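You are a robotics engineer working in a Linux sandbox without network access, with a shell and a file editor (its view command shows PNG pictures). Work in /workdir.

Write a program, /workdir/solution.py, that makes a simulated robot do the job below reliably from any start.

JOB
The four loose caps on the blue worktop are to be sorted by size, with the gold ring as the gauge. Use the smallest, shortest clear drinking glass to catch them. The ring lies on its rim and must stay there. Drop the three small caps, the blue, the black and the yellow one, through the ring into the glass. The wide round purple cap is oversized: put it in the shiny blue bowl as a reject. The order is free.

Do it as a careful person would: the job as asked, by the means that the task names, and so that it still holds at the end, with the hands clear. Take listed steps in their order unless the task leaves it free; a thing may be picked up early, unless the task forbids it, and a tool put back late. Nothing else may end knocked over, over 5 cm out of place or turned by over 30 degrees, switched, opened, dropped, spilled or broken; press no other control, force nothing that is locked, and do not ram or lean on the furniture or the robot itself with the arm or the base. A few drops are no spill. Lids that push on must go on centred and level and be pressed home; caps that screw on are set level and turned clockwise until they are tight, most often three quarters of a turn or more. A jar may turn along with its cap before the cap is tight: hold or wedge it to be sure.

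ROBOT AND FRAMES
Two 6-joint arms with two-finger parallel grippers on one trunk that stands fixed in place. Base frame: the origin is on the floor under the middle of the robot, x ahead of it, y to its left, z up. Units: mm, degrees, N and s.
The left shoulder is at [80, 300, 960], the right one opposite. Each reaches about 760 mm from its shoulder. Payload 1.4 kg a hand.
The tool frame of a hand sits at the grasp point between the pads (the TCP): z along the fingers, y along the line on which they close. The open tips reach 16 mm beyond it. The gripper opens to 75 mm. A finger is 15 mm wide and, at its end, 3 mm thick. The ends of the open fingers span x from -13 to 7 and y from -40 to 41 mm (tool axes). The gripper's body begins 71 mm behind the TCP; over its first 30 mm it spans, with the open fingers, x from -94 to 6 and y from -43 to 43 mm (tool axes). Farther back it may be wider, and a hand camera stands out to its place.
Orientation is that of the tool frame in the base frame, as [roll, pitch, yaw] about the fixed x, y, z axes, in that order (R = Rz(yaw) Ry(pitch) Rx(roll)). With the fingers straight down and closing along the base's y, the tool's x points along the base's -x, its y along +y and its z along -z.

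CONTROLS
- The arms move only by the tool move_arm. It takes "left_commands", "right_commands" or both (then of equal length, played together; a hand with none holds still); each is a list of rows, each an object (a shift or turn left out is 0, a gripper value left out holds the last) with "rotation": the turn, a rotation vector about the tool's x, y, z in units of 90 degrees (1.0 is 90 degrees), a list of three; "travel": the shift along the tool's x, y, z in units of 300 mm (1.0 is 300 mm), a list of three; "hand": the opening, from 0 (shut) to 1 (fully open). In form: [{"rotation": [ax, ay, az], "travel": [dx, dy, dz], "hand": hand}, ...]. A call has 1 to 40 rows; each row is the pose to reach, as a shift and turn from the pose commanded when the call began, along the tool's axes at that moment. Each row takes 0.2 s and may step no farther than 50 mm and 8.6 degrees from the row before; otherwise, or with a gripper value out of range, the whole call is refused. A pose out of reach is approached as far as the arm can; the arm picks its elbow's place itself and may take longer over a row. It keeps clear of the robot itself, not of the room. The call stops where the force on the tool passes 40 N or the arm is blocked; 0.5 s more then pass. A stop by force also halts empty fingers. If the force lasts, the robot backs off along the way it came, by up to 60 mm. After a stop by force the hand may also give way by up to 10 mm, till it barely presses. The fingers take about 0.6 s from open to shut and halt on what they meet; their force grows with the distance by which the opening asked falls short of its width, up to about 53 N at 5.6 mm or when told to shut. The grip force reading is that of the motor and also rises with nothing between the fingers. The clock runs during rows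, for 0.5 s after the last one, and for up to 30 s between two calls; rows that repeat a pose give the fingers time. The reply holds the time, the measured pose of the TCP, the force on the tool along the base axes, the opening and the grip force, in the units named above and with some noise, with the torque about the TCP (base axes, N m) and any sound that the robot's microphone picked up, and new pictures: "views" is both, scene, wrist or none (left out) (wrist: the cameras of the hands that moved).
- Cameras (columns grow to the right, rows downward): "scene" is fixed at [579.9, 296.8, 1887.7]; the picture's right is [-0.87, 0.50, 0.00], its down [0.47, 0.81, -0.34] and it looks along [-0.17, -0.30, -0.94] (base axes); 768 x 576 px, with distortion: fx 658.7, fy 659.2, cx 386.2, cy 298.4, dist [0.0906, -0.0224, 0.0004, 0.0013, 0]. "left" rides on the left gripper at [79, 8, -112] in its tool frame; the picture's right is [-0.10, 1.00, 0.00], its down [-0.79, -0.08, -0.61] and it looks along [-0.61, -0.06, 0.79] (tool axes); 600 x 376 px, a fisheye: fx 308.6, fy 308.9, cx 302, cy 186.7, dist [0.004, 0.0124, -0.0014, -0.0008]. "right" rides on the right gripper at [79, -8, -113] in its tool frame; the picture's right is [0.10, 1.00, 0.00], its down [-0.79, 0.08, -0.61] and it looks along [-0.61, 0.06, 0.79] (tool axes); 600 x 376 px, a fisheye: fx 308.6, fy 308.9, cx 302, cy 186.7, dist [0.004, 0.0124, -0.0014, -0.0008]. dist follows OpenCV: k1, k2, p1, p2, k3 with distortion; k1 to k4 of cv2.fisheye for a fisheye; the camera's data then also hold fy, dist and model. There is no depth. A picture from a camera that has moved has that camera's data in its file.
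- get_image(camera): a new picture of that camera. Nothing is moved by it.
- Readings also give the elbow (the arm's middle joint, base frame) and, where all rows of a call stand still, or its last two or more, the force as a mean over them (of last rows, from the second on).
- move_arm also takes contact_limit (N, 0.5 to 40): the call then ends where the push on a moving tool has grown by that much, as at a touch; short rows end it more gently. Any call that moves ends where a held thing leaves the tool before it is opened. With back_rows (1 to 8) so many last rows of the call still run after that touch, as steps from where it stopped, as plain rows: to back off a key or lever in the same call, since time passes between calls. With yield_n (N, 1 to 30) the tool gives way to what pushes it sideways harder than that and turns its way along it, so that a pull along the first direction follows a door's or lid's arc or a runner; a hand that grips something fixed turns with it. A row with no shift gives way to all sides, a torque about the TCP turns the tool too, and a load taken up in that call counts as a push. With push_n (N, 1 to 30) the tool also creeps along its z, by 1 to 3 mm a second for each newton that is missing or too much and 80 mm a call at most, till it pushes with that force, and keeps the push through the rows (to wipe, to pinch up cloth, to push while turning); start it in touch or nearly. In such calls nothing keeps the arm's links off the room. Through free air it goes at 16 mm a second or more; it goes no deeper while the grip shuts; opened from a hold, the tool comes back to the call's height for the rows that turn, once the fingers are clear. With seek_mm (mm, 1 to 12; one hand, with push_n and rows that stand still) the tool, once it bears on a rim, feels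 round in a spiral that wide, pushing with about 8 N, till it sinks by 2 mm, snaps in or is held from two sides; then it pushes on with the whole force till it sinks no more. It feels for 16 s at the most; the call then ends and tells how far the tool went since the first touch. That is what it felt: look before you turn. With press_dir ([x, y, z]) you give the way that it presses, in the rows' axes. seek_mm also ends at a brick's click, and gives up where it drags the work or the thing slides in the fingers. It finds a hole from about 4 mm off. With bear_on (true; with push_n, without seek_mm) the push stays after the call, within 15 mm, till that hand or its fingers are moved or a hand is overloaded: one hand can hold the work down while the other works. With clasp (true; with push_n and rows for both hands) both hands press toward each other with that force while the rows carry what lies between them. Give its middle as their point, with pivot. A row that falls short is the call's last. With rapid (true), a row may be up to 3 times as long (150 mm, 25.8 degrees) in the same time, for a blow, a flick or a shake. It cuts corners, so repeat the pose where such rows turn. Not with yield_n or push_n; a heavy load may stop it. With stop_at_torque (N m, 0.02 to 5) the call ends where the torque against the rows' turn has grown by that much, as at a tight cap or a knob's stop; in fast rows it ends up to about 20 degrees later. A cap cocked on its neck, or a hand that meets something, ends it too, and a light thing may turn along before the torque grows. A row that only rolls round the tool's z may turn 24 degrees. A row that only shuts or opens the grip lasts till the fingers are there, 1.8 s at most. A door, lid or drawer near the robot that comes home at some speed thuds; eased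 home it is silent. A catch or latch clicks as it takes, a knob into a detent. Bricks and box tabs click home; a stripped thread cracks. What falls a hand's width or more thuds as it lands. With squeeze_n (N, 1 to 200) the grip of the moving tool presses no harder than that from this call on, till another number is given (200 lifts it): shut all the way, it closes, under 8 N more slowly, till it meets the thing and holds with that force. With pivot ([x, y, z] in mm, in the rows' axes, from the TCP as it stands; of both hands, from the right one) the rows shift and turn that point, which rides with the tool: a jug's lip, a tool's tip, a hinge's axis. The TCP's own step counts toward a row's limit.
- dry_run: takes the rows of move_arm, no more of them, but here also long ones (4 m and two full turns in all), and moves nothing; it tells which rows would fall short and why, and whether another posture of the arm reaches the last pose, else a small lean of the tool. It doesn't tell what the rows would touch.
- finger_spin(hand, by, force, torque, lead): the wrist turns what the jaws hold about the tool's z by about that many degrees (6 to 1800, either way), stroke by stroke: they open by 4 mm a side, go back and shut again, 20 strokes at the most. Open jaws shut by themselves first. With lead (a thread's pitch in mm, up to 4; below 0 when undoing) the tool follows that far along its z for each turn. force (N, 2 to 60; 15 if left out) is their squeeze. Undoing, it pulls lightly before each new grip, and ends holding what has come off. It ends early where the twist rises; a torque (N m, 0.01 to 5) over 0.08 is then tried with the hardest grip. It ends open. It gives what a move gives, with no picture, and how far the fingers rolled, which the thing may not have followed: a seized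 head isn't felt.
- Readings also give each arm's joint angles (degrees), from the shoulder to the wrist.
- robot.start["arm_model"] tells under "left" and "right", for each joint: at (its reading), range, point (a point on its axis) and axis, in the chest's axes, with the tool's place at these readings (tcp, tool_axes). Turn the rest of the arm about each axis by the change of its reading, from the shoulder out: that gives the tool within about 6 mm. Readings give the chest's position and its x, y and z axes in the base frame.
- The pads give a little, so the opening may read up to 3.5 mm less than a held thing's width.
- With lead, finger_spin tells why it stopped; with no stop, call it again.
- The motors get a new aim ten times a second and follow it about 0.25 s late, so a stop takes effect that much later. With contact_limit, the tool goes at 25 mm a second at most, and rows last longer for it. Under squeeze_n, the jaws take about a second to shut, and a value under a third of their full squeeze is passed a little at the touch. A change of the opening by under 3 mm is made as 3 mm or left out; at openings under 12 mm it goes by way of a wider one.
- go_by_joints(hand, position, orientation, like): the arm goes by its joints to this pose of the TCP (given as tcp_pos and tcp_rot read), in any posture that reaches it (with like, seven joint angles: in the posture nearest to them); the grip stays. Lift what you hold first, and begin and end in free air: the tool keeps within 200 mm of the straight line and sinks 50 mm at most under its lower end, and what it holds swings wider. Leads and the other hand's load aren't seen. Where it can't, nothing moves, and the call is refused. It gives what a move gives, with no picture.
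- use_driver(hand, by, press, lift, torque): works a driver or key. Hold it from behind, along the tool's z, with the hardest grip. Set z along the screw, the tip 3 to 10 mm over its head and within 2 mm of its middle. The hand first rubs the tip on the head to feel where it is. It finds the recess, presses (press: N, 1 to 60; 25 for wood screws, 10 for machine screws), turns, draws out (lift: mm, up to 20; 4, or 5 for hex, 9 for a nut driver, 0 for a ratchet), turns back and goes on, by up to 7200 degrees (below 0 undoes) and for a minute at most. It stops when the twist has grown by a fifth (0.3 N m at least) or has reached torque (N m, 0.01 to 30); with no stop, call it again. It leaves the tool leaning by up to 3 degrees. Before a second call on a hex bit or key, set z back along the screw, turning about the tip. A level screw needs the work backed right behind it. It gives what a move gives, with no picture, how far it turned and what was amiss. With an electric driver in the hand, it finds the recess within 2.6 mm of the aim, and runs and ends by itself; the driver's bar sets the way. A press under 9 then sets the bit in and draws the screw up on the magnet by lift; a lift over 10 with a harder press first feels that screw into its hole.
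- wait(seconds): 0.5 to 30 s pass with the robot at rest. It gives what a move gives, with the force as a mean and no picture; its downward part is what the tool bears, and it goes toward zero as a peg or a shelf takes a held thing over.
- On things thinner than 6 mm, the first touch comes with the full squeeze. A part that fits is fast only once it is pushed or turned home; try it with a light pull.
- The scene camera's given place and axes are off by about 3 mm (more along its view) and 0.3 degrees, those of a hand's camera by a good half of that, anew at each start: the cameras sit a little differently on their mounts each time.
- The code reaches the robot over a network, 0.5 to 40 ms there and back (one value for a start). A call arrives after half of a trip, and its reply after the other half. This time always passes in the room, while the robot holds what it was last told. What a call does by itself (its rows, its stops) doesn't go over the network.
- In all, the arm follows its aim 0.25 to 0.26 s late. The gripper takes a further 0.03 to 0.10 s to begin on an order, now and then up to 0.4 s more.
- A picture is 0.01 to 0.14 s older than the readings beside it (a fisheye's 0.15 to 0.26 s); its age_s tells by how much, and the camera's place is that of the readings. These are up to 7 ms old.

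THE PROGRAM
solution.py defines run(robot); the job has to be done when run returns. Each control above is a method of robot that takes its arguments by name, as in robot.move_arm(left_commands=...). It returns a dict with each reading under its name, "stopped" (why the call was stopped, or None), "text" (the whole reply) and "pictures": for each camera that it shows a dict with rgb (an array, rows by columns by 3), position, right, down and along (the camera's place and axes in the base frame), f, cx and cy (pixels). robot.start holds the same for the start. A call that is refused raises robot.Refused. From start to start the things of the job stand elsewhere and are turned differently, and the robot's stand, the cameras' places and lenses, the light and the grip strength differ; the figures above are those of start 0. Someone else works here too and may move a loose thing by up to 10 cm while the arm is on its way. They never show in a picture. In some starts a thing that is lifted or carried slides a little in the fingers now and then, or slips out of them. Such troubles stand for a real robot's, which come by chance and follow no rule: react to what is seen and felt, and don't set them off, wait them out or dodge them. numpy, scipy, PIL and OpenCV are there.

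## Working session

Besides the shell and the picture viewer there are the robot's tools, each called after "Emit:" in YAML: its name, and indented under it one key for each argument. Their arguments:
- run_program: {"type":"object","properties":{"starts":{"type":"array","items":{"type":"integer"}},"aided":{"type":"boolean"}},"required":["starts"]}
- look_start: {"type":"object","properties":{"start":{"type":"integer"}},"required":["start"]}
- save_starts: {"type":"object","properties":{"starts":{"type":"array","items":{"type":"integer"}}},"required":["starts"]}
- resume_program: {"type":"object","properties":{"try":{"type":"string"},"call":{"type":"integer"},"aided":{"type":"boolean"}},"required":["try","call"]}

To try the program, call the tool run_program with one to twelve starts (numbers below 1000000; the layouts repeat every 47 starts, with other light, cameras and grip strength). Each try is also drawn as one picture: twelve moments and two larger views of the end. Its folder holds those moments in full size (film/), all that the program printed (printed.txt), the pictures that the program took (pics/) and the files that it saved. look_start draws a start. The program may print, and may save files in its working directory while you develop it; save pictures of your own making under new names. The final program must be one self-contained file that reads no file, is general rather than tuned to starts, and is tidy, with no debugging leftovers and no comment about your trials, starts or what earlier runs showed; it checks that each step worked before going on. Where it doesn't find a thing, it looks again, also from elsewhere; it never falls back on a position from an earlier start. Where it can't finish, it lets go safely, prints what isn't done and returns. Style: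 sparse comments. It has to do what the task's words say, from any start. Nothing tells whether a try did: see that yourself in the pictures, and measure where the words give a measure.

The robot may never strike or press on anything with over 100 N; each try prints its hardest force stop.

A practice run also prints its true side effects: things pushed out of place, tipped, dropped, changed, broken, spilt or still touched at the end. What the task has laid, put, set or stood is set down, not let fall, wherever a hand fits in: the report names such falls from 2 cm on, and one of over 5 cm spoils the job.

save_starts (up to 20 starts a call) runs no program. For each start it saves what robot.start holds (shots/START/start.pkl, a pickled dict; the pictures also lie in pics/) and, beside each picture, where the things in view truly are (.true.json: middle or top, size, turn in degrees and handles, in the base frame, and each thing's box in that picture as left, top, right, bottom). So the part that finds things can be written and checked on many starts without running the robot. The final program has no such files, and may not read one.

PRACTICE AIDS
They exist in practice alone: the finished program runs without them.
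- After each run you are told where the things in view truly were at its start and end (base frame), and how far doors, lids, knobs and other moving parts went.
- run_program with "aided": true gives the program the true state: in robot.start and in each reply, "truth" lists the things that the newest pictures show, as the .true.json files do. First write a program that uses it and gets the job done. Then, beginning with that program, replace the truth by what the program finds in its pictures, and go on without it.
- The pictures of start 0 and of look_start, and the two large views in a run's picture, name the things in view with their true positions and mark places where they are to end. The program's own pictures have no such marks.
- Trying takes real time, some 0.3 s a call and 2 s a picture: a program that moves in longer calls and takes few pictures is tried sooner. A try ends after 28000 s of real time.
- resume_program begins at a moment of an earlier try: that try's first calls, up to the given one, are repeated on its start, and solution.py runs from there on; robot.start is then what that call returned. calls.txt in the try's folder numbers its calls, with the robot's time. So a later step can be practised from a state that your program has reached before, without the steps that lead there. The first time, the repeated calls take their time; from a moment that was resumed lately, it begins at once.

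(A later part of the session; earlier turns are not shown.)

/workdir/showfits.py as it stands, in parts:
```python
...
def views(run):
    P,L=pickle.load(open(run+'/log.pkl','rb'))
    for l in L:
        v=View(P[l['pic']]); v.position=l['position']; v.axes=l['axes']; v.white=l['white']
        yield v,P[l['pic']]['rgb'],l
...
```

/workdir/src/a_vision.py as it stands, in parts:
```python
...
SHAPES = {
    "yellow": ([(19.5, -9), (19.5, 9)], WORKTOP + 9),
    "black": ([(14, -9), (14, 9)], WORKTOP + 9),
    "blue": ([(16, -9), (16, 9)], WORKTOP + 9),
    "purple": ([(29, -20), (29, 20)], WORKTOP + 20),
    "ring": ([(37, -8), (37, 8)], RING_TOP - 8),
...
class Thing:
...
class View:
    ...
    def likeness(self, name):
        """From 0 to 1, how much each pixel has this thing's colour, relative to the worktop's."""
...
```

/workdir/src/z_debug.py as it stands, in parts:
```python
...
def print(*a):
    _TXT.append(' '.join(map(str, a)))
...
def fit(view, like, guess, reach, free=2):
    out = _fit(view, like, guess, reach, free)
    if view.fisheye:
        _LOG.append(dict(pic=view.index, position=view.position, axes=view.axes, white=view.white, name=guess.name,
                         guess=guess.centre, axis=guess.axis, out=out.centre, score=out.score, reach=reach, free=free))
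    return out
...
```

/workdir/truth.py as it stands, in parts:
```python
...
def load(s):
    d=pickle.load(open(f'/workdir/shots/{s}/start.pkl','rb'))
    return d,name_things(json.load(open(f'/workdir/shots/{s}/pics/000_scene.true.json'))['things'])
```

```bash
cd /workdir && cat src/b_plan.py
```

```text
SIDE = {"left": 1, "right": -1}
CARRY = RING_TOP + 55  # height of the TCP between places
LENS = np.array([79.0, 0.0, -112.0])


@dataclass
class Pose:
    position: np.ndarray
    rotation: np.ndarray

    def shifted(self, by):
        return Pose(self.position + by, self.rotation)

    def carry(self, points):
        return self.position + points @ self.rotation.T

    def toward(self, other, share):
        swing = Rotation.from_matrix(other.rotation @ self.rotation.T).as_rotvec(degrees=True)
        return Pose(self.position + share * (other.position - self.position), turn(share * swing) @ self.rotation)

    def gap(self, other):
        """Distance and angle to another pose."""
        swing = Rotation.from_matrix(other.rotation @ self.rotation.T)
        return np.linalg.norm(other.position - self.position), np.degrees(swing.magnitude())


def attitude(heading, tilt, bank=0):
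    """Fingers tilted from straight down toward the heading, and banked about it."""
    return turn([0, 0, heading]) @ turn([bank, 0, 0]) @ turn([0, -tilt, 0]) @ np.diag([-1.0, 1, -1])


def hand_points(opening):
    """Points on the fingers, the gripper's body and its camera, in the tool frame."""
    points = []
    for z in np.r_[16:-72:-8, -78, -86]:
        back = np.interp(-z, [-16, 0, 45, 60, 71], [-9, -19, -55, -73, -94])
        thick = np.interp(-z, [-16, 20, 71], [3, 9, 24])
        for x, y, side in product(np.linspace(back, 7, 5), (0, thick), (-1, 1)):
            points.append([x, side * (opening / 2 + y), z])
    points += product(np.linspace(-94, 6, 7), np.linspace(-43, 43, 5), (-71, -86, -101))
    points += [[-44, 0, z] + 31 * level(a) for z, a in product((-120, -145, -170), range(0, 360, 45))]
    points += [[x, y, -120] for x, y in product(range(0, 80, 12), (-10, 10))]
    cube = np.array(list(product((-12, 0, 12), (-21, 0, 21), (-12, 0, 12)))) @ turn([0, -37.6, 0]).T
    return np.vstack([points, cube + [86, 0, -121]])


def bowl_floor(radius):
    return WORKTOP + 6 + 50 * (np.maximum(radius - 25, 0) / 42) ** 2


def clearance(points, things):
    """Smallest distance from the points to any of the things."""
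    least = np.inf
    for thing in things:
        out = np.linalg.norm(points[:, :2] - thing.centre[:2], axis=1)
        radius, top = thing.radius, thing.centre[2] + (thing.radius if thing.lying else thing.half_height)
        if thing.name == "bowl":
            r = np.linspace(0, 69, 15)
            wall = np.hypot(out[:, None] - r, points[:, 2:] - np.minimum(bowl_floor(r), top)).min(1) - 2
            distance = np.where((out < radius) & (points[:, 2] < bowl_floor(out)), -wall, wall)
        else:
            side, over = out - radius - 5 * thing.lying, points[:, 2] - top
            distance = np.where((side > 0) & (over > 0), np.hypot(side, over), np.maximum(side, over))
        least = min(least, distance.min())
    return least


class Dropped(Exception):
    pass


class Blocked(Exception):
    pass


class Arm:
    """One arm, commanded in true poses: what its readings are off by is taken out."""

    def __init__(self, robot, name):
        self.robot, self.name = robot, name
        self.base = np.array([60.0, 300.0 * SIDE[name], 960.0])
        self.reply = robot.start
        self.offset, self.twist = np.zeros(3), np.eye(3)
        self.white = None
        self.command = self.reading

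    @property
    def reading(self):
        rotation = Rotation.from_euler("xyz", self.reply[f"{self.name}_tcp_rot"], degrees=True)
        return Pose(np.array(self.reply[f"{self.name}_tcp_pos"], float), rotation.as_matrix())

    @property
    def pose(self):
        reading = self.reading
        return Pose(reading.position + self.offset, reading.rotation @ self.twist)

    @property
    def opening(self):
        return self.reply[f"{self.name}_grip_width"]

    def as_read(self, pose):
        return Pose(pose.position - self.offset, pose.rotation @ self.twist.T)

    def bearing(self, point):
        return np.degrees(np.arctan2(*(point - self.base)[1::-1]))

    def slack(self, pose):
        """How far a pose lies within the arm's reach and joint ranges; below 0 it is out of them."""
        pose = self.as_read(pose)
        wrist = pose.carry(np.array([-44.0, 0, -167]))
        tool = turn([0, 0, -self.bearing(wrist)]) @ pose.rotation
        pitch = np.arctan2(tool[0, 2], -tool[2, 2])
        out = np.linalg.norm((wrist - self.base)[:2]) - 20 - 74 * np.sin(pitch)
        up = wrist[2] - self.base[2] + 74 * np.cos(pitch)
        span, upper, fore = np.hypot(out, up), 264.0, 252.3
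        slope = np.arctan2(up, out) - np.arccos(min((span ** 2 + fore ** 2 - upper ** 2) / (2 * span * fore), 1))
        bend, sway, roll = np.degrees([slope - pitch, np.arcsin(tool[1, 2]), np.arctan2(tool[1, 0], tool[1, 1])])
        return min(upper + fore - span, 2 * (88 - abs(bend + 75.8)), 80 - abs(sway), 105 - abs(roll))

    def tilted(self, position, heading, least, slack=8):
        """The pose at this position with the smallest tilt that the arm reaches."""
        poses = (Pose(position, attitude(heading, tilt)) for tilt in np.arange(least, 92, 2))
        return next((pose for pose in poses if self.slack(pose) > slack), None)

    def play(self, aims, step=30, hand=None, rest=2, **options):
        """Command these poses, as read, one after the other in one call."""
        start, path = self.command, [self.command]
        for aim in aims:
            distance, angle = path[-1].gap(aim)
            count = max(1, int(np.ceil(max(distance / step, angle / 5))))
            path += [path[-1].toward(aim, (i + 1) / count) for i in range(count)]
        path = path[1:] + [path[-1]] * rest
        for first in range(0, len(path), 40):
            rows = [{"travel": (start.rotation.T @ (pose.position - start.position) / 300).tolist(),
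                     "rotation": (Rotation.from_matrix(start.rotation.T @ pose.rotation).as_rotvec(True) / 90).tolist(),
                     **({} if hand is None else {"hand": float(np.clip(hand / 75, 0, 1))})}
                    for pose in path[first:first + 40]]
            self.reply = self.robot.move_arm(**{f"{self.name}_commands": rows}, **options)
            start = self.command = path[first:first + 40][-1]
            if self.reply["stopped"] or self.command.gap(self.reading)[0] > 25:
                self.command = self.reading
            if self.reply["stopped"]:
                raise Blocked(self.reply["stopped"])

    def go(self, *poses, **options):
        self.play([self.as_read(pose) for pose in poses], **options)

    def settle(self, pose, within=1.2, tries=5):
        """Go to a nearby pose, making up for what the joints' friction leaves; tell what is left."""
        for _ in range(tries):
            aim, now = self.as_read(pose), self.reading
            if now.gap(aim)[0] < within:
                break
            position = self.command.position + aim.position - now.position
            rotation = aim.rotation @ now.rotation.T @ self.command.rotation
            self.play([Pose(position, rotation)], step=10, rest=1)
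        return self.pose.gap(pose)[0]

    def grip(self, opening, **options):
        self.play([self.command], hand=opening, rest=3, **options)


@dataclass
class Grasp:
    at: Pose
    hover: Pose
    above: Pose
    opening: float
    width: float


def fingertip_pose(contact, rotation):
    """The pose that brings the fingers' lowest corner to this point."""
    return Pose(contact - rotation @ [7, 0, 16], rotation)


def plan_grasp(arm, cap, obstacles, liked_tilt):
    """The reachable grasp, with its way in and out, that keeps best clear of the other things."""
    bearing = arm.bearing(cap.centre)
    ways = [(bearing + swing, 2 * cap.radius) for swing in range(-64, 65, 8)]
    if cap.lying:
        along = np.degrees(np.arctan2(cap.axis[1], cap.axis[0]))
        ways = [(bearing + (along + side - bearing + 90) % 180 - 90, width)
                for side, width in ((0, 2 * cap.radius), (90, 2 * cap.half_height))]
    options = sorted(((0.1 * abs(heading - bearing) + 0.25 * abs(tilt - liked_tilt) + 0.4 * abs(bank),
                       heading, width, tilt, bank)
                      for (heading, width), tilt, bank in product(ways, range(20, 57, 3), (0, -7, 7, -14, 14))))
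    best, best_merit = None, -np.inf
    for cost, heading, width, tilt, bank in options:
        if -cost < best_merit:
            break
        opening, ahead = min(width + 20, 75), level(heading)
        height = max(WORKTOP + 3 + opening / 2 * np.sin(np.radians(abs(bank))), cap.centre[2] - 7)
        at = fingertip_pose(np.r_[cap.centre[:2], height] - 2 * ahead, attitude(heading, tilt, bank))
        hovers = (at.shifted(55 * UP - back * ahead) for back in (20, 35, 50))
        hover = next((pose for pose in hovers if arm.slack(pose) > 4), None)
        above = hover and arm.tilted(np.r_[hover.position[:2], CARRY], heading, tilt)
        if above is None or arm.slack(at) < 2:
            continue
        hand = hand_points(opening)
        camera_room = at.carry(hand[hand[:, 2] < -100])[:, 2].min() - WORKTOP
        path = [a.toward(b, share) for a, b in ((at, hover), (hover, above)) for share in (0, 0.25, 0.5, 0.75)]
        room = clearance(np.vstack([pose.carry(hand) for pose in path]), obstacles)
        merit = (-cost - 1.5 * max(16 - room, 0) - 1.5 * max(14 - camera_room, 0)
                 - max(8 - arm.slack(at), 0))
        if room > 1 and camera_room > 4 and merit > best_merit:
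            best, best_merit = Grasp(at, hover, above, opening, width), merit
            best.info = (round(heading - bearing), tilt, bank, round(room), round(camera_room), round(arm.slack(at)))
    return best


def held_at(pose, held):
    """Where a held cap, given in the tool frame, is when the hand is at this pose."""
    return Thing(held.name, pose.carry(held.centre), pose.rotation @ held.axis)


def plan_drop(arm, held, ring, liked_tilt):
    """Poses that bring the cap over the middle of the ring: to look from, and to let go."""
    heading = arm.bearing(ring.centre)
    hand = hand_points(2 * held.radius + 12)
    for slack, tilt in product((8, 2), np.arange(liked_tilt, 90, 2)):
        pose = Pose(ring.centre - attitude(heading, tilt) @ held.centre, attitude(heading, tilt))
        lowest = min(held_at(pose, held).points()[:, 2].min(), pose.carry(hand[hand[:, 2] > 0])[:, 2].min())
        pose = pose.shifted((ring.centre[2] + ring.half_height + 5 - lowest) * UP)
        if arm.slack(pose) > slack:
            looks = (Pose(np.r_[pose.position[:2], CARRY] - back * level(heading), pose.rotation)
                     for back in (20, 35, 50, 65))
            return next((look for look in looks if arm.slack(look) > 3), None), pose
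    return None, None


def plan_set_down(arm, held, bowl, obstacles, liked_tilt):
    """Poses that bring the cap onto the bowl's floor: high over it, just over the rim, and to let go."""
    bearing, hand = arm.bearing(bowl.centre), hand_points(min(2 * held.radius + 12, 75))
    best, least_cost = None, np.inf
    for short, swing, tilt in product((0, 7, 14, 21, 28), (0, -12, 12, -24, 24), np.arange(liked_tilt, 80, 3)):
        cost = 0.3 * short + 0.1 * abs(swing) + 0.2 * (tilt - liked_tilt)
        if cost > least_cost:
            continue
        rotation, ahead = attitude(bearing + swing, tilt), level(bearing + swing)
        pose = Pose(bowl.centre - short * level(bearing) - rotation @ held.centre, rotation)
        cap = held_at(pose, held).points()
        pose = pose.shifted(np.max(bowl_floor(np.linalg.norm((cap - bowl.centre)[:, :2], axis=1)) - cap[:, 2]) * UP)
        for lift in range(1, 26, 4):
            at = pose.shifted(lift * UP)
            if arm.slack(at) < 2:
                break
            if (clearance(at.carry(hand), [bowl]) < 4
                    or at.carry(hand[hand[:, 2] < -100])[:, 2].min() < WORKTOP + 8):
                continue
            over = arm.tilted(at.position + 50 * UP - 8 * ahead, bearing + swing, tilt, 2)
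            above = arm.tilted(np.r_[at.position[:2], CARRY] - 40 * ahead, bearing + swing, tilt, 4)
            if over and above:
                path = [a.toward(b, share) for a, b in ((at, over), (over, above)) for share in (0, 0.33, 0.66)]
                points = np.vstack([p.carry(hand) for p in path])
                room = clearance(points, obstacles)
                fall = held_at(at, held).centre[2] - bowl_floor(held.radius) - held.half_height
                cost += fall + 1.5 * max(15 - room, 0) + 0.5 * max(8 - arm.slack(at), 0)
                if room > 3 and clearance(points, [bowl]) > 2 and cost < least_cost:
                    best, least_cost = (above, over, at), cost
                    plan_set_down.info = (short, swing, tilt, lift, round(fall), round(room), round(arm.slack(at)))
            break
    return best
```

```bash
cd /workdir && cat src/c_job.py src/z_debug.py showfits.py truth.py t_scene.py t_plan.py
```

```text
SQUEEZE = 25


class Retry(Exception):
    pass


class Job:
    def __init__(self, robot):
        self.robot = robot
        self.arms = {name: Arm(robot, name) for name in SIDE}
        self.things, self.done = {}, set()
        self.reference = self.region = None

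    def park(self, arm):
        arm.go(Pose(np.array([300.0, 330.0 * SIDE[arm.name], CARRY]), attitude(0, 35)), step=40)

    def scene(self):
        view = View(self.robot.get_image(camera="scene")["pictures"]["scene"])
        x, y = np.mgrid[520:760:8, -320:320:8]
        view.balance(np.dstack([x, y, np.full(x.shape, WORKTOP)]))
        return view

    def survey(self):
        view = self.scene()
        if self.reference is None:
            self.reference, self.region = view.speckle()[0], worktop_region(view)
        for name in ("ring", "bowl", *CAPS):
            like = view.likeness(name)
            found = blobs(view, like, name, self.region, 6)
            if name != "ring":
                found = [fit(view, like, thing, 4) for thing in found]
            if name in CAPS:
                found = [t for t in found if t.apart(self.things["ring"]) > 40 and t.centre[1] > -400]
            best = max(found, key=lambda t: t.score, default=None)
            print("scene", name, best and (best.centre.round(1), round(best.score, 2)))
            self.things.pop(name, None)
            if best and best.score > 0.48 and name not in self.done:
                self.things[name] = best

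    def look(self, arm):
        view = View(self.robot.get_image(camera=arm.name)["pictures"][arm.name])
        reading, pose = arm.reading, arm.pose
        view = view.moved(pose.rotation @ reading.rotation.T, arm.offset, reading.position)
        found = locate(view, self.reference, pose.position, (30, 8, 4) if arm.white is None else (12, 4))
        if found:
            rotation, shift, points = found
            view = view.moved(rotation, shift, pose.position)
            arm.offset = arm.offset + shift
            arm.twist = reading.rotation.T @ rotation @ pose.rotation
            view.balance(points)
            arm.white = view.white
            print("located", arm.name, shift.round(1), Rotation.from_matrix(rotation).as_rotvec(True).round(1), len(points))
        else:
            print("not located")
            view.white = arm.white
        return view, bool(found)

    def calibrate(self, arm, near):
        for short, swing in ((100, 0), (140, 12), (70, -12)):
            heading = arm.bearing(near)
            pose = arm.tilted(np.r_[near[:2], CARRY] - short * level(heading), heading + swing, 30)
            arm.go(pose, step=40)
            if self.look(arm)[1]:
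                return

    def pick(self, arm, cap, liked_tilt):
        obstacles = [t for t in self.things.values() if t is not cap]
        if arm.white is None:
            self.calibrate(arm, cap.centre)
        grasp = plan_grasp(arm, cap, obstacles, liked_tilt)
        if grasp is None:
            raise Retry("no way to grasp it")
        print("grasp", cap.name, grasp.info)
        arm.go(grasp.above, grasp.hover, hand=grasp.opening)
        view, located = self.look(arm)
        seen = fit(view, view.likeness(cap.name), cap, 10)
        print("wrist", cap.name, (seen.centre - cap.centre).round(1), round(seen.score, 2))
        if seen.score < 0.5 or seen.apart(cap) > 8:
            arm.go(grasp.above)
            raise Retry("it is not where it was")
        at = grasp.at.shifted(seen.centre - cap.centre)
        arm.go(at.toward(grasp.hover, 0.3), step=20)
        arm.settle(at.toward(grasp.hover, 0.15), within=2)
        left = arm.settle(at)
        pose = arm.pose
        arm.grip(0, squeeze_n=SQUEEZE)
        print("gripped", round(left, 1), (pose.position - at.position).round(1), arm.opening, arm.reply[arm.name + "_grip_force"])
        if abs(arm.opening - grasp.width) > 5:
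            arm.grip(grasp.opening)
            arm.go(grasp.hover, grasp.above)
            raise Retry("the grip missed")
        held = Thing(cap.name, pose.rotation.T @ (seen.centre - pose.position) * [1, 0, 1], pose.rotation.T @ cap.axis)
        arm.go(grasp.hover, step=20, rest=0)
        arm.go(grasp.above)
        return held, grasp.info[1]

    def drop(self, arm, held, tilt):
        ring = self.things["ring"]
        look, at = plan_drop(arm, held, ring, tilt)
        arm.go(look)
        view, located = self.look(arm)
        seen = fit(view, view.likeness("ring"), ring, 12, 3)
        print("wrist ring", (seen.centre - ring.centre).round(1), round(seen.score, 2), arm.opening)
        if seen.score < 0.4 or seen.apart(ring) > 15:
            self.park(arm)
            self.survey()
            return self.drop(arm, held, tilt)
        at = at.shifted(seen.centre - ring.centre)
        arm.go(at.toward(look, 0.45), step=20)
        arm.settle(at.shifted(7 * UP), within=2)
        left = arm.settle(at)
        view, located = self.look(arm)
        again = fit(view, view.likeness("ring"), seen, 8, 3)
        print("release", round(left, 1), "ring again", (again.centre - seen.centre).round(1), round(again.score, 2),
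              "cap off", (held_at(arm.pose, held).centre - again.centre).round(1), arm.opening)
        arm.grip(2 * held.radius + 12)
        print("sound", [line for line in arm.reply["text"].split("\n") if "sound" in line or "hear" in line])
        arm.go(look, step=20)

    def set_down(self, arm, held, tilt):
        bowl = self.things["bowl"]
        above, over, at = plan_set_down(arm, held, bowl, [self.things["ring"]], tilt)
        print("set down", plan_set_down.info)
        arm.go(above)
        view, located = self.look(arm)
        seen = fit(view, view.likeness("bowl"), bowl, 10)
        print("wrist bowl", (seen.centre - bowl.centre).round(1), round(seen.score, 2), arm.opening)
        if seen.score < 0.25 or seen.apart(bowl) > 15:
            self.park(arm)
            self.survey()
            return self.set_down(arm, held, tilt)
        arm.go(over, step=20)
        self.look(arm)
        arm.go(at.toward(over, 0.35), step=15)
        arm.settle(at.toward(over, 0.15), within=2)
        left = arm.settle(at, within=1.5, tries=3)
        print("release", round(left, 1), (arm.pose.position - at.position).round(1), arm.opening)
        self.look(arm)
        arm.grip(min(2 * held.radius + 12, 75))
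        arm.go(over, above, step=20)

    def work(self):
        for arm in self.arms.values():
            arm.go(Pose(arm.pose.position + [-15, 0, 105], attitude(0, 5)), step=40, rest=0)
            self.park(arm)
        self.survey()
        for name in CAPS:
            arm = self.arms["left" if name == "purple" else "right"]
            for _ in range(4):
                if name not in self.things:
                    print(name, "not found")
                    break
                try:
                    held, tilt = self.pick(arm, self.things[name], 44)
                    (self.set_down if name == "purple" else self.drop)(arm, held, tilt)
                    self.done.add(name)
                except (Retry, Blocked) as trouble:
                    print("TROUBLE", name, trouble, arm.opening, arm.pose.position.round())
                    arm.go(arm.tilted(np.r_[arm.pose.position[:2] - [20, 0], CARRY], arm.bearing(arm.pose.position), 41))
                self.park(arm)
                self.survey()
                if name in self.done:
                    break


def run(robot):
    Job(robot).work()


import pickle as _pk, builtins as _bi
_LOG = []; _TXT = []
def print(*a):
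    _TXT.append(' '.join(map(str, a)))
_fit, _run, _init = fit, run, View.__init__
_PICS = []
def _vinit(self, picture):
    _init(self, picture); self.index = len(_PICS); _PICS.append(picture); print('   [pic', self.index, 'fish' if self.fisheye else 'scene', 'call', _CALLS[0], ']')
View.__init__ = _vinit
_CALLS = [0]
def fit(view, like, guess, reach, free=2):
    out = _fit(view, like, guess, reach, free)
    if view.fisheye:
        _LOG.append(dict(pic=view.index, position=view.position, axes=view.axes, white=view.white, name=guess.name,
                         guess=guess.centre, axis=guess.axis, out=out.centre, score=out.score, reach=reach, free=free))
    return out
class _Spy:
    def __init__(s, r): s._r = r; s.start = r.start
    def __getattr__(s, k):
        f = getattr(s._r, k)
        def g(**kw):
            r = f(**kw); _CALLS[0] += 1
            extra = [l for l in r['text'].split('\n') if l and not l.startswith(('left_', 'right_', 'chest', 'clock', 'taken', 'left joints', 'right joints'))]
            if extra: print('   <', _CALLS[0], k, extra, '>')
            if 'truth' in r and k == 'get_image' and kw['camera'] == 'scene':
                print('   truth', [(t['name'][:5], t['size'][0], t['centre'], t['tilt']) for t in r['truth'] if t['name'] in ('lid', 'jar ring', 'cereal bowl', 'drinking glass')])
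            return r
        return g
def run(robot):
    try:
        _run(_Spy(robot))
    except Exception:
        import traceback; print(traceback.format_exc()); _bi.print('CRASH')
    finally:
        open('log.txt', 'w').write('\n'.join(_TXT) + '\n')
        _pk.dump((_PICS, _LOG), open('log.pkl', 'wb'))
        _bi.print('\n'.join(t[:130] for t in _TXT if t.startswith(('TROUBLE', 'Not done', 'All', 'Trouble'))))
import sys,pickle
exec(open('/workdir/src/a_vision.py').read())
def views(run):
    P,L=pickle.load(open(run+'/log.pkl','rb'))
    for l in L:
        v=View(P[l['pic']]); v.position=l['position']; v.axes=l['axes']; v.white=l['white']
        yield v,P[l['pic']]['rgb'],l
def tile(v,rgb,t,txt,size=300,like=None):
    px,_,_=outline(v,t); c=(px.min(0)+px.max(0))/2; h=max(np.ptp(px,axis=0).max()*.75,45); s=size/(2*h)
    M=np.array([[s,0,size/2-s*c[0]],[0,s,size/2-s*c[1]]])
    src=rgb[:,:,::-1] if like is None else cv2.cvtColor((like*255).astype(np.uint8),cv2.COLOR_GRAY2BGR)
    im=cv2.warpAffine(np.ascontiguousarray(src),M,(size,size),flags=cv2.INTER_CUBIC)
    for p in px: cv2.circle(im,tuple(((M@[*p,1])*16).astype(int).tolist()),16,(0,255,0),-1,cv2.LINE_AA,4)
    cv2.putText(im,txt,(2,14),0,.45,(0,255,255),1); return im
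def sheet(ims,name,n=5):
    while len(ims)%n: ims.append(ims[0]*0)
    cv2.imwrite(name,np.vstack([np.hstack(ims[i:i+n]) for i in range(0,len(ims),n)]))
if __name__=='__main__':
    ims=[]
    for run in sys.argv[1:]:
        for v,rgb,l in views(run):
            ims.append(tile(v,rgb,Thing(l['name'],l['out'],l['axis']),f"{run[-9:]} p{l['pic']} {l['name']} {l['score']:.2f}"))
    sheet(ims,'v/a.png',6)
import json,pickle,numpy as np
SZ={32:'blue',28:'black',39:'yellow',58:'purple'}
def name_things(things):
    o={}
    for x in things:
        if x['name']=='lid':
            k=min(SZ,key=lambda d:abs(d-max(x['size'][:2])))
            o[SZ[k]]=np.array(x['centre'])
        elif x['name']=='jar ring': o['ring']=np.array(x['centre'])
        elif x['name']=='cereal bowl': o['bowl']=np.array(x['centre'])
        elif x['name']=='tall tumbler': o['tumbler']=np.array(x['centre'])
        elif x['name']=='drinking glass': o['glass']=np.array(x['centre'])
    return o
def load(s):
    d=pickle.load(open(f'/workdir/shots/{s}/start.pkl','rb'))
    return d,name_things(json.load(open(f'/workdir/shots/{s}/pics/000_scene.true.json'))['things'])
import sys,time; sys.path.insert(0,'src')
from a_vision import *
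from truth import load
np.set_printoptions(precision=2,suppress=True,linewidth=200)
R={k:[] for k in SHAPES}; ims=[]
for s in range(60):
    d,o=load(s); v=View(d['pictures']['scene'])
    x,y=np.mgrid[520:760:8,-320:320:8]; v.balance(np.dstack([x,y,x*0+WORKTOP]))
    reg=worktop_region(v)
    if s<20:
        fl,_=v.from_above(d['pictures']['scene']['rgb'],WORKTOP,2); ims.append((np.clip(fl,0,255)*(.4+.6*reg[...,None])).astype(np.uint8)[:,:,::-1])
    for k in SHAPES:
        like=v.likeness(k); c=blobs(v,like,k,reg,6)
        f=[fit(v,like,b,4) for b in c] if k!='ring' else c
        good=[t for t in f if np.linalg.norm((t.centre-o[k])[:2])<18]; bad=[t for t in f if np.linalg.norm((t.centre-o[k])[:2])>=18]
        g=max(good,key=lambda t:t.score,default=None); b=max(bad,key=lambda t:t.score,default=None)
        gs=g.score if g else 0; bs=b.score if b else 0
        R[k].append((gs,bs))
        if gs-bs<.2: print(s,k,round(gs,2),round(bs,2),b and b.centre-o['blue'])
for k,r in R.items():
    r=np.array(r); print(k,'true',np.percentile(r[:,0],[0,5,50]),'false',np.percentile(r[:,1],[50,95,100]))
cv2.imwrite('v/a.png',np.vstack([np.hstack(ims[i:i+3]) for i in range(0,18,3)]))
import sys,time
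exec(open('src/a_vision.py').read()+open('src/b_plan.py').read())
from truth import load
class Rb: pass
for s in range(47):
    d,o=load(s); rb=Rb(); rb.start=d
    T={k:Thing(k,o[k].astype(float)) for k in SHAPES}
    arms={h:Arm(rb,h) for h in SIDE}; line=f'{s} '; t0=time.time()
    for k in CAPS:
        cap=T.pop(k); arm=arms['left' if k=='purple' else 'right']
        g=plan_grasp(arm,cap,list(T.values()),41)
        if g is None: line+=f'{k} NONE '; continue
        line+=f'{k[:3]}{tuple(map(int,g.info))} '
        held=Thing(k,g.at.rotation.T@(cap.centre-g.at.position),g.at.rotation.T@UP)
        if k=='purple':
            p=plan_set_down(arm,held,T['bowl'],[T['ring']],g.info[1]); line+=f'{p and tuple(map(int,plan_set_down.info))}'
        elif k=='yellow':
            l,p=plan_drop(arm,held,T['ring'],g.info[1]); line+=f'drop {p and int(np.degrees(np.arccos(-p.rotation[2,2])))} {l is not None} '
    print(line.replace(', ',','),round(time.time()-t0,1))
```

```bash
cd /workdir && cat runs/007_start1/log.txt | cut -c1-260; ls runs/007_start1 runs/007_start1/pics | head -60; nproc
```

```text
   truth [('lid', 32.0, [640.0, -140.0, 923.0], 0), ('lid', 28.0, [560.0, -150.0, 923.0], 0), ('lid', 39.0, [590.0, -220.0, 923.0], 0), ('lid', 58.0, [550.0, 90.0, 934.0], 0), ('jar r', 74.0, [573.0, -30.0, 1012.0], 0), ('cerea', 140.0, [636.0, 213.0, 942.0], 
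   [pic 0 scene call 5 ]
scene ring (array([ 574.,  -30., 1012.]), np.float32(0.77))
scene bowl (array([638.5, 212.1, 942. ]), 0.6)
scene yellow (array([ 592.2, -218.4,  923. ]), 0.98)
scene black (array([ 562.6, -148.8,  923. ]), 0.99)
scene blue (array([ 642.6, -137.9,  923. ]), 1.0)
scene purple (array([552.5,  91.5, 934. ]), 0.99)
   [pic 1 fish call 7 ]
located right [ 3.  -0.1 -4.9] [-4.5  1.3  1.1] 491
grasp yellow (0, 44, 0, 23, 33, 76)
   [pic 2 fish call 9 ]
located right [ 0.5  3.6 -3.8] [0.1 0.2 0. ] 335
wrist yellow [ 1.5 -0.2  0. ] 0.56
gripped 1.0 [-0.1 -0.2 -0.9] 38.2 21.8
   [pic 3 fish call 20 ]
located right [ 1.4 -4.3 -0.2] [-0.2 -0.2 -0.3] 257
wrist ring [ 6.4  4.2 -3.3] 0.68 38.2
   [pic 4 fish call 32 ]
located right [-0.1  0.5 -0.7] [-0.1  0.2  0.1] 228
release 4.9 ring again [ 0.8 -0.   0.7] 0.68 cap off [-1.4  0.1 15.7] 38.2
sound []
   truth [('lid', 32.0, [640.0, -140.0, 923.0], 0), ('lid', 28.0, [560.0, -150.0, 923.0], 0), ('lid', 39.0, [576.0, -27.0, 930.0], 0), ('lid', 58.0, [550.0, 90.0, 934.0], 0), ('jar r', 74.0, [573.0, -30.0, 1012.0], 0), ('cerea', 140.0, [636.0, 213.0, 942.0], 0
   [pic 5 scene call 36 ]
scene ring (array([ 574.,  -30., 1012.]), np.float32(0.7))
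scene bowl (array([638.5, 212. , 942. ]), 0.6)
scene yellow (array([793. , 144.2, 923. ]), 0.3)
scene black (array([ 562.6, -148.8,  923. ]), 0.99)
scene blue (array([ 642.6, -137.9,  923. ]), 1.0)
scene purple (array([552.4,  91.4, 934. ]), 0.98)
grasp black (0, 44, 0, 42, 33, 76)
   [pic 6 fish call 38 ]
located right [-0.1 -0.1  1.2] [ 0.2 -0.1 -0.1] 340
wrist black [ 0.4 -0.2  0. ] 0.6
gripped 0.8 [ 0.5 -0.6  0.2] 26.8 24.3
   [pic 7 fish call 46 ]
located right [ 0.6 -0.2  0.1] [-0.1 -0.1 -0. ] 261
wrist ring [ 6.2  4.  -2.6] 0.76 26.8
   [pic 8 fish call 55 ]
located right [-0.6  1.1 -1.5] [-0.2  0.2  0.1] 231
release 1.2 ring again [ 3.   1.7 -1.8] 0.73 cap off [-2.6 -0.  22.5] 26.8
sound []
   truth [('lid', 32.0, [640.0, -140.0, 923.0], 0), ('lid', 28.0, [576.0, -26.0, 948.0], 0), ('lid', 39.0, [576.0, -27.0, 930.0], 0), ('lid', 58.0, [550.0, 90.0, 934.0], 0), ('jar r', 74.0, [573.0, -30.0, 1012.0], 0), ('cerea', 140.0, [636.0, 213.0, 942.0], 0)
   [pic 9 scene call 59 ]
scene ring (array([ 574.,  -30., 1012.]), np.float32(0.73))
scene bowl (array([638.6, 212.1, 942. ]), 0.6)
scene yellow (array([792.9, 144.7, 923. ]), 0.29)
scene black (array([624.1, -92.4, 923. ]), 0.59)
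scene blue (array([ 642.7, -137.9,  923. ]), 1.0)
scene purple (array([552.4,  91.5, 934. ]), 0.99)
grasp blue (0, 44, 0, 36, 33, 51)
   [pic 10 fish call 61 ]
located right [-0.4  0.6  0.8] [ 0.2 -0.  -0.1] 284
wrist blue [ 0.2 -0.6  0. ] 0.82
gripped 2.8 [-0.8  0.1 -2.6] 30.9 21.1
   [pic 11 fish call 77 ]
located right [ 1.2 -2.3 -0.9] [-0.2  0.   0. ] 262
wrist ring [ 8.7  5.4 -4.6] 0.93 30.9
   [pic 12 fish call 85 ]
located right [-0.4  1.3  0.2] [ 0.  -0.   0.1] 222
release 1.5 ring again [-2.1 -1.7  2.2] 0.72 cap off [ 1.2  2.5 21.5] 30.9
sound []
   truth [('lid', 32.0, [582.0, -24.0, 963.0], 33), ('lid', 28.0, [575.0, -26.0, 948.0], 0), ('lid', 39.0, [576.0, -27.0, 930.0], 0), ('lid', 58.0, [550.0, 90.0, 934.0], 0), ('jar r', 74.0, [573.0, -30.0, 1012.0], 0), ('cerea', 140.0, [636.0, 213.0, 942.0], 0)
   [pic 13 scene call 89 ]
scene ring (array([ 574.,  -28., 1012.]), np.float32(0.73))
scene bowl (array([638.6, 212. , 942. ]), 0.6)
scene yellow (array([792.8, 144.5, 923. ]), 0.29)
scene black (array([622.1, -91.6, 923. ]), 0.6)
scene blue (array([711.3, 233. , 923. ]), 0.4)
scene purple (array([552.5,  91.5, 934. ]), 0.99)
   [pic 14 fish call 91 ]
located left [ 4.6  3.4 -1.2] [ 2.3 -0.6 -5.1] 454
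grasp purple (0, 44, 0, 32, 43, 79)
   [pic 15 fish call 93 ]
located left [-0.6  1.  -1.7] [ 0.2  0.3 -0.1] 252
wrist purple [1.2 0.  0. ] 0.87
gripped 3.0 [-0.8  0.4 -2.8] 56.4 23.2
set down (0, 0, np.int64(44), 5, 5, 152, 57)
   [pic 16 fish call 105 ]
located left [-0.8 -2.6  1.4] [-0.3 -0.1 -0.3] 285
wrist bowl [2.8 2.1 0. ] 0.47 56.4
   [pic 17 fish call 107 ]
located left [ 0.  -0.4 -0.3] [ 0.   0.1 -0. ] 267
release 2.2 [-0.3  0.7 -2.1] 56.4
   [pic 18 fish call 113 ]
located left [-0.3  0.1 -0. ] [-0. -0.  0.] 148
   truth [('lid', 32.0, [582.0, -24.0, 963.0], 33), ('lid', 28.0, [575.0, -26.0, 948.0], 0), ('lid', 39.0, [576.0, -27.0, 930.0], 0), ('lid', 58.0, [633.0, 210.0, 940.0], 0), ('jar r', 74.0, [573.0, -30.0, 1012.0], 0), ('cerea', 140.0, [635.0, 212.0, 942.0], 0
   [pic 19 scene call 117 ]
scene ring (array([ 574.,  -28., 1012.]), np.float32(0.71))
scene bowl (array([638.1, 211.3, 942. ]), 0.58)
scene yellow (array([793.3, 142. , 923. ]), 0.31)
scene black (array([634.8, -88.6, 923. ]), 0.49)
scene blue (array([618.2, 258.1, 923. ]), 0.55)
scene purple (array([639.5, 215.5, 934. ]), 0.61)
runs/007_start1:
calls.txt
film
film.png
log.pkl
log.txt
pics
printed.txt
solution.py

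runs/007_start1/pics:
000_left.json
000_left.png
000_right.json
000_right.png
000_scene.json
000_scene.png
006_scene.json
006_scene.png
008_right.json
008_right.png
011_right.json
011_right.png
024_right.json
024_right.png
038_right.json
038_right.png
043_scene.json
043_scene.png
045_right.json
045_right.png
055_right.json
055_right.png
066_right.json
066_right.png
071_scene.json
071_scene.png
073_right.json
073_right.png
092_right.json
092_right.png
102_right.json
102_right.png
107_scene.json
107_scene.png
109_left.json
109_left.png
112_left.json
112_left.png
126_left.json
126_left.png
128_left.json
128_left.png
135_left.json
135_left.png
140_scene.json
140_scene.png
2
```

```bash
cd /workdir && python3 showfits.py runs/007_start1 runs/007_start9
```

```text
(no output)
```

View /workdir/v/a.png

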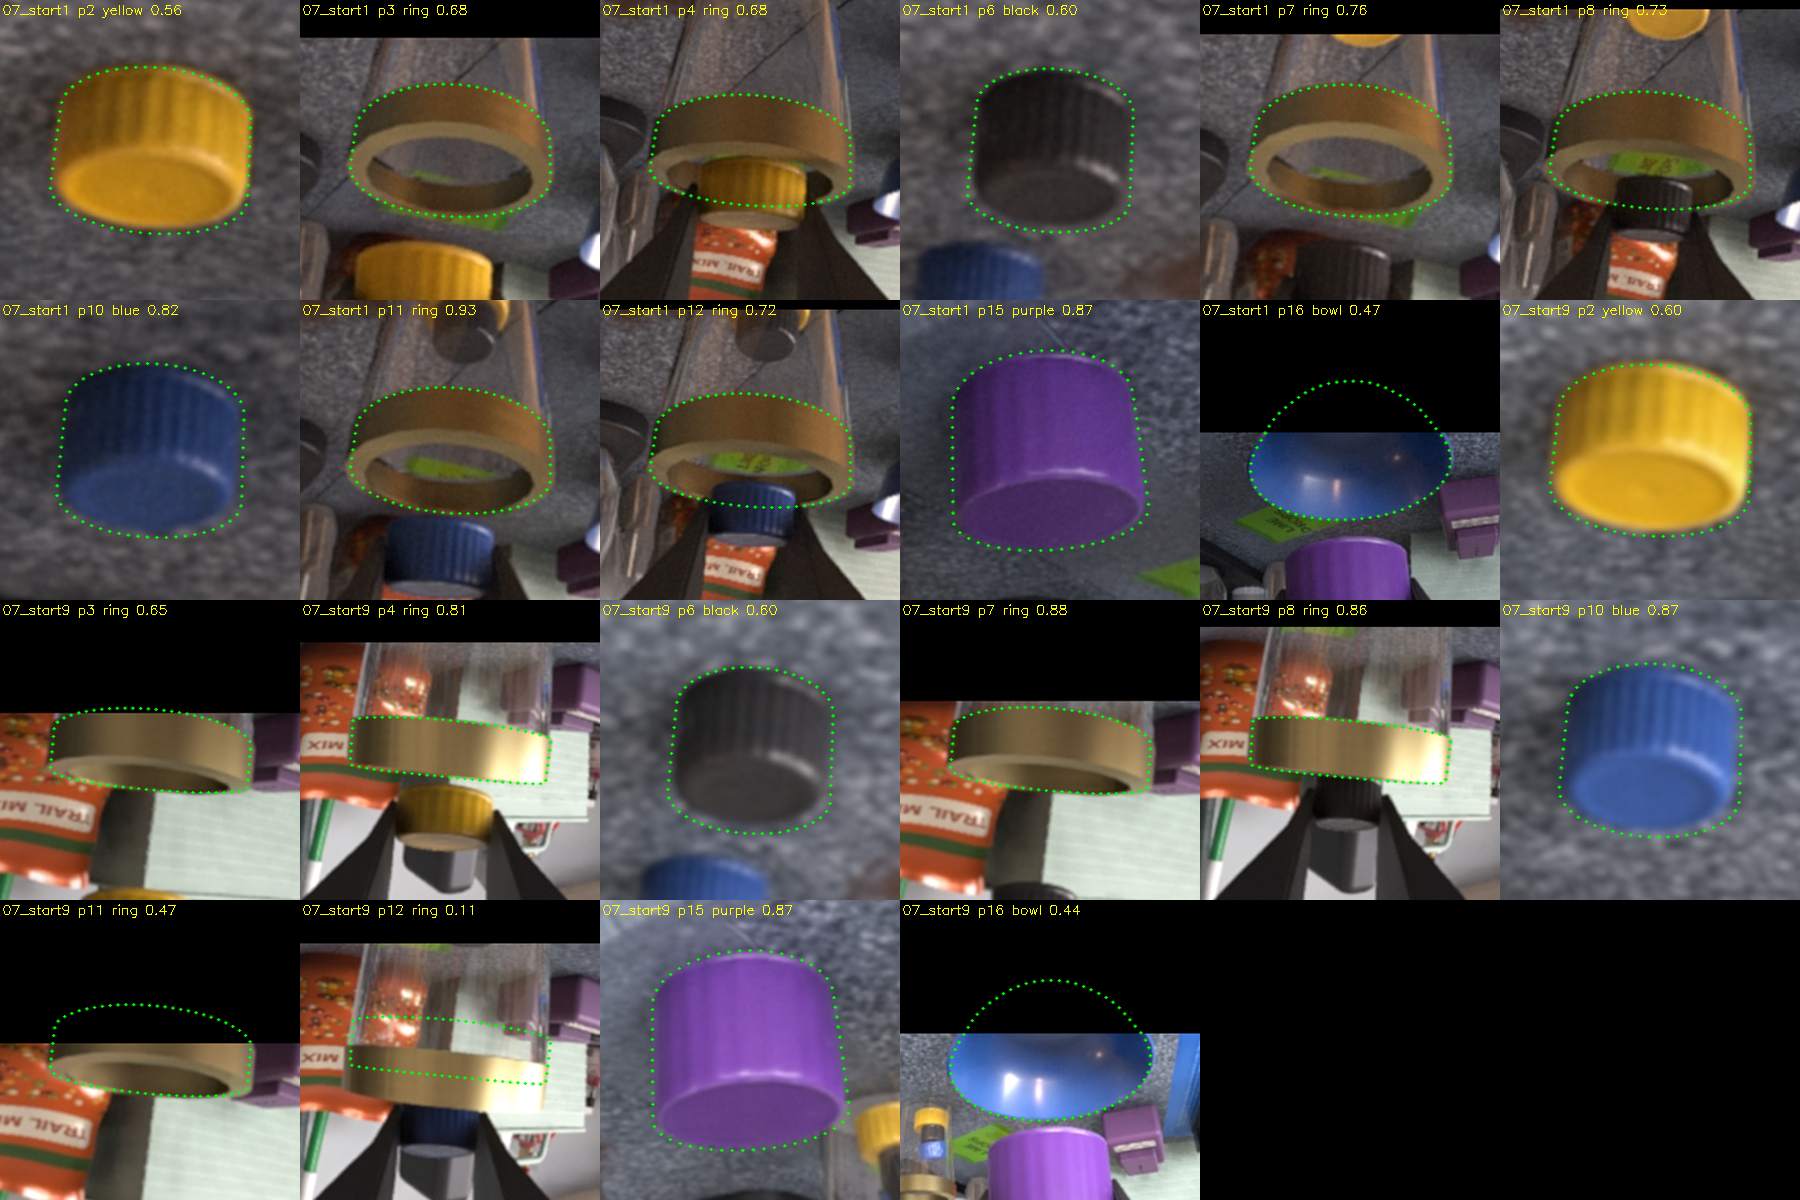

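View /workdir/start0/pics/000_scene.png

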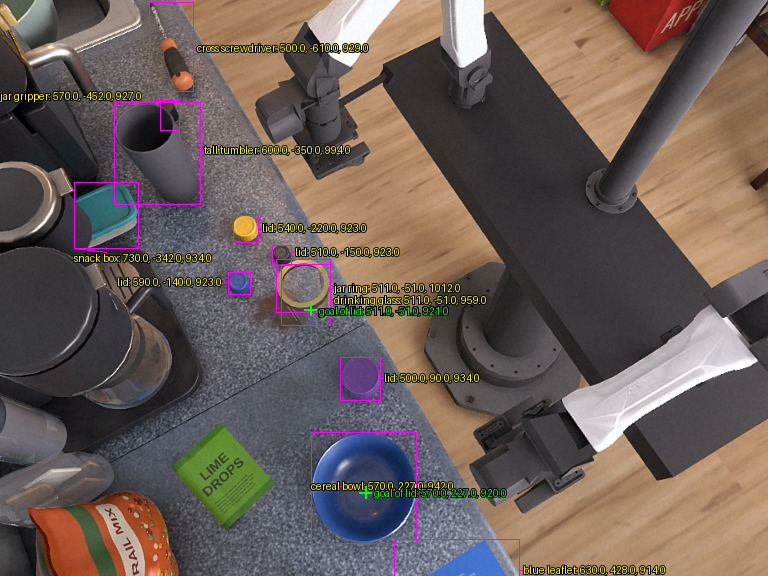

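```bash
cd /workdir && python3 - <<'E'
import json
for t in json.load(open('shots/1/pics/000_scene.true.json'))['things']: print(t)
E
cat > t_ring.py <<'E'
from showfits import *
np.set_printoptions(precision=1,suppress=True,linewidth=200)
for r in (37,36,35.5,35):
    SHAPES['ring']=([(r,-8),(r,8)],1012)
    print('r',r)
    for v,rgb,l in views('runs/007_start1'):
        if l['name']!='ring': continue
        t=fit(v,v.likeness('ring'),Thing('ring',np.array([575.5,-28.5,1012.])),8,3)
        t2=fit(v,v.likeness('ring'),Thing('ring',np.array([575.5,-28.5,1012.])),8,2)
        print(l['pic'],t.centre,round(t.score,2),t2.centre,round(t2.score,2),np.linalg.norm(v.position-t.centre).round())
E
python3 t_ring.py
```

```text
{'name': 'lid', 'centre': [640.0, -140.0, 923.0], 'size': [32.0, 32.0, 18.0], 'yaw': -180.0, 'tilt': 0, 'foot_top_z': [914.0, 932.0], 'box': [473, 229, 498, 254]}
{'name': 'glass', 'top': [573.0, -30.0, 921.0], 'size': [41.0, 41.0], 'yaw': -32.0}
{'name': 'lid', 'centre': [560.0, -150.0, 923.0], 'size': [28.0, 28.0, 18.0], 'yaw': -180.0, 'tilt': 0, 'foot_top_z': [914.0, 932.0], 'box': [489, 285, 512, 307]}
{'name': 'lid', 'centre': [590.0, -220.0, 923.0], 'size': [39.0, 39.0, 18.0], 'yaw': -180.0, 'tilt': 0, 'foot_top_z': [914.0, 932.0], 'box': [533, 256, 565, 286]}
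{'name': 'lid', 'centre': [550.0, 90.0, 934.0], 'size': [58.0, 58.0, 40.0], 'yaw': -180.0, 'tilt': 0, 'foot_top_z': [914.0, 954.0], 'box': [298, 292, 344, 342]}
{'name': 'breakfast bowl', 'top': [636.0, 213.0, 920.0], 'size': [60.0, 60.0], 'yaw': 95.0}
{'name': 'jar ring', 'centre': [573.0, -30.0, 1012.0], 'size': [74.0, 74.0, 16.0], 'yaw': -32.0, 'tilt': 0, 'foot_top_z': [1004.0, 1020.0], 'box': [382, 243, 443, 303]}
{'name': 'cereal bowl', 'centre': [636.0, 213.0, 942.0], 'size': [140.0, 133.0, 56.0], 'yaw': 95.0, 'tilt': 0, 'foot_top_z': [914.0, 970.0], 'box': [165, 204, 274, 306]}
{'name': 'jar gripper', 'centre': [620.0, -452.0, 927.0], 'size': [80.0, 51.0, 33.0], 'yaw': -120.0, 'tilt': 1, 'foot_top_z': [909.0, 944.0], 'box': [685, 208, 755, 254]}
{'name': 'tall tumbler', 'centre': [650.0, -350.0, 994.0], 'size': [84.0, 80.0, 160.0], 'yaw': -180.0, 'tilt': 0, 'foot_top_z': [914.0, 1074.0], 'box': [610, 138, 715, 246]}
{'name': 'blue leaflet', 'centre': [680.0, 428.0, 914.0], 'corners': [[510.0, 366.0, 914.0], [850.0, 366.0, 914.0], [850.0, 491.0, 914.0], [510.0, 490.0, 914.0]], 'top_z': 915.0, 'own_corners': [[850.0, 491.0, 914.0], [510.0, 490.0, 914.0], [510.0, 366.0, 914.0], [850.0, 366.0, 914.0]], 'lies_open': 1.0, 'box': [12, 135, 115, 378]}
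{'name': 'drinking glass', 'centre': [573.0, -30.0, 959.0], 'size': [72.0, 68.0, 90.0], 'yaw': -32.0, 'tilt': 0, 'foot_top_z': [914.0, 1004.0], 'box': [385, 248, 437, 317]}
{'name': 'cross screwdriver', 'centre': [550.0, -610.0, 929.0], 'size': [204.0, 34.0, 31.0], 'yaw': -96.0, 'tilt': 0, 'foot_top_z': [914.0, 945.0], 'handles': [[556.0, -554.0, 929.0]], 'box': [770, 257, 788, 283]}
{'name': 'stapler arm', 'centre': [736.0, 425.0, 957.0], 'handles': [[695.0, 425.0, 970.0]], 'moves': 'turns', 'axis': [0.0, -1.0, 0.0], 'pivot': [808.0, 425.0, 950.0], 'now': -0.0, 'shut_open': [0.0, 6.0], 'box': [40, 156, 72, 242]}
{'name': 'narrow drawer', 'centre': [713.0, -461.0, 764.0], 'handles': [[495.0, -460.0, 783.0]], 'moves': 'slides', 'axis': [-1.0, 0.0, 0.0], 'now': 0.0, 'shut_open': [0.0, 354.0], 'box': [727, 328, 784, 349]}
{'name': 'snack box', 'centre': [780.0, -342.0, 934.0], 'size': [120.0, 76.0, 40.0], 'yaw': 180.0, 'tilt': 0, 'foot_top_z': [914.0, 955.0], 'box': [589, 86, 654, 170]}
r 37
3 [ 580.5  -25.7 1008.7] 0.68 [ 576.6  -27.5 1012. ] 0.62 197.0
4 [ 581.2  -25.8 1009.4] 0.69 [ 577.2  -27.7 1012. ] 0.48 154.0
7 [ 580.1  -26.1 1009.5] 0.75 [ 576.9  -27.4 1012. ] 0.65 197.0
8 [ 583.2  -24.3 1007.6] 0.73 [ 577.1  -27.5 1012. ] 0.49 158.0
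11 [ 582.5  -24.7 1007.6] 0.93 [ 576.9  -27.5 1012. ] 0.53 193.0
12 [ 580.6  -26.2 1009.6] 0.72 [ 577.2  -27.7 1012. ] 0.51 153.0
r 36
3 [ 577.   -27.8 1011. ] 0.68 [ 575.9  -28.5 1012. ] 0.7 192.0
4 [ 578.2  -27.6 1010.7] 0.68 [ 576.4  -28.6 1012. ] 0.65 151.0
7 [ 576.7  -28.1 1011.7] 0.76 [ 576.3  -28.3 1012. ] 0.74 193.0
8 [ 580.5  -25.9 1008.8] 0.72 [ 576.4  -28.5 1012. ] 0.66 154.0
11 [ 579.9  -26.2 1008.9] 0.9 [ 576.1  -28.5 1012. ] 0.71 190.0
12 [ 578.   -27.9 1010.8] 0.74 [ 576.4  -28.7 1012. ] 0.67 149.0
r 35.5
3 [ 575.5  -28.8 1012. ] 0.68 [ 575.5  -28.9 1012. ] 0.68 190.0
4 [ 576.5  -28.6 1011.5] 0.67 [ 575.9  -28.9 1012. ] 0.68 148.0
7 [ 575.1  -29.  1012.7] 0.76 [ 575.8  -28.5 1012. ] 0.78 191.0
8 [ 579.1  -26.6 1009.4] 0.73 [ 575.9  -28.8 1012. ] 0.7 153.0
11 [ 578.4  -27.1 1009.7] 0.89 [ 575.7  -28.9 1012. ] 0.81 188.0
12 [ 576.9  -28.4 1011.2] 0.73 [ 575.8  -29.  1012. ] 0.7 148.0
r 35
3 [ 574.   -29.9 1013. ] 0.7 [ 575.1  -29.1 1012. ] 0.67 188.0
4 [ 575.   -29.5 1012.2] 0.66 [ 575.3  -29.3 1012. ] 0.67 147.0
7 [ 573.4  -30.  1013.7] 0.77 [ 575.4  -28.8 1012. ] 0.74 188.0
8 [ 577.4  -27.6 1010.4] 0.74 [ 575.3  -28.9 1012. ] 0.71 151.0
11 [ 576.7  -28.  1010.6] 0.87 [ 575.2  -29.2 1012. ] 0.87 186.0
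12 [ 575.9  -28.9 1011.6] 0.7 [ 575.3  -29.3 1012. ] 0.7 147.0
```

```bash
cd /workdir && sed -n 10,40p runs/007_start1/calls.txt | cut -c1-220; cat kin.py; python3 - <<'E'
import pickle
d=pickle.load(open('shots/1/start.pkl','rb'))
print(d['arm_model']['right'])
print([k for k in d])
E
```

```text
10 14.6 s move_arm
11 15.7 s move_arm
12 16.8 s move_arm
13 17.7 s move_arm
14 18.6 s move_arm
15 19.5 s move_arm
16 21.6 s move_arm
17 22.9 s move_arm
18 24.4 s move_arm
19 26.8 s move_arm
20 26.8 s get_image
21 28.7 s move_arm
22 29.8 s move_arm
23 30.8 s move_arm
24 31.9 s move_arm
25 32.8 s move_arm
26 33.7 s move_arm
27 34.6 s move_arm
28 35.5 s move_arm
29 36.4 s move_arm
30 37.3 s move_arm
31 38.2 s move_arm
32 38.2 s get_image
33 40.4 s move_arm
34 41.9 s move_arm
35 44.8 s move_arm
36 44.8 s get_image
37 48.6 s move_arm
38 48.6 s get_image
39 50.6 s move_arm
40 51.7 s move_arm
import numpy as np
from scipy.spatial.transform import Rotation as Rot
from base import hand_rot
def ik(p,R,side):
    w=p-167*R[:,2]-44*R[:,0]-np.array([60,300*side,960])
    j1=np.arctan2(w[1],w[0]); c,s=np.cos(j1),np.sin(j1)
    A=np.array([[c,s,0],[-s,c,0],[0,0,1]])@R
    q=np.arcsin(A[1,2]); pit=np.arctan2(A[0,2],-A[2,2])
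    r=np.hypot(w[0],w[1])-20-74*np.sin(pit); z=w[2]+74*np.cos(pit)
    d=np.hypot(r,z)
    if d>516.2: return None,d
    bend=np.arccos((d*d-264**2-252.3**2)/(2*264*252.3))
    fore=np.arctan2(z,r)-np.arcsin(264*np.sin(bend)/d)
    j4=np.degrees(fore+np.pi/2-pit)-14.2
    j6=np.degrees(np.arctan2(-A[1,0],A[1,1]))
    return np.array([np.degrees(j1),90-np.degrees(fore+bend),np.degrees(bend)+13.75,j4,np.degrees(q),j6]),d
{'at': [-0.3, 26.78, 0.0, 93.3, 59.78, 90.44, -0.26], 'range': [[-148.0, 173.0], [-88.0, 118.0], [0.0, 0.0], [2.0, 175.0], [-88.0, 88.0], [2.0, 178.0], [-118.0, 118.0]], 'point': [[60.0, -300.0, -40.9], [80.0, -300.1, 0.0], [80.0, -300.1, 0.0], [198.9, -300.7, 235.7], [441.0, -302.0, 164.8], [480.7, -302.2, 90.9], [441.3, -302.3, 55.5]], 'axis': [[0.0, 0.0, 1.0], [0.0053, 1.0, 0.0], [0.0, 0.0, 0.0], [0.0053, 1.0, 0.0], [0.0053, 1.0, 0.0], [-1.0, 0.0053, -0.0025], [0.0025, -0.0076, -1.0]], 'slides': [False, False, False, False, False, False, False], 'tcp': [397.6, -303.2, -75.6], 'tool_axes': [[-1.0, 0.0007, -0.0025], [0.0007, 1.0, -0.0076], [0.0025, -0.0076, -1.0]]}
['stopped', 'text', 'clock', 'left_tcp_pos', 'left_tcp_rot', 'left_contact_force', 'left_wrist_torque', 'left_grip_width', 'left_grip_force', 'left_joint angles', 'left_elbow', 'right_tcp_pos', 'right_tcp_rot', 'right_contact_force', 'right_wrist_torque', 'right_grip_width', 'right_grip_force', 'right_joint angles', 'right_elbow', 'chest position', 'chest axes', 'pictures', 'arm_model']
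```

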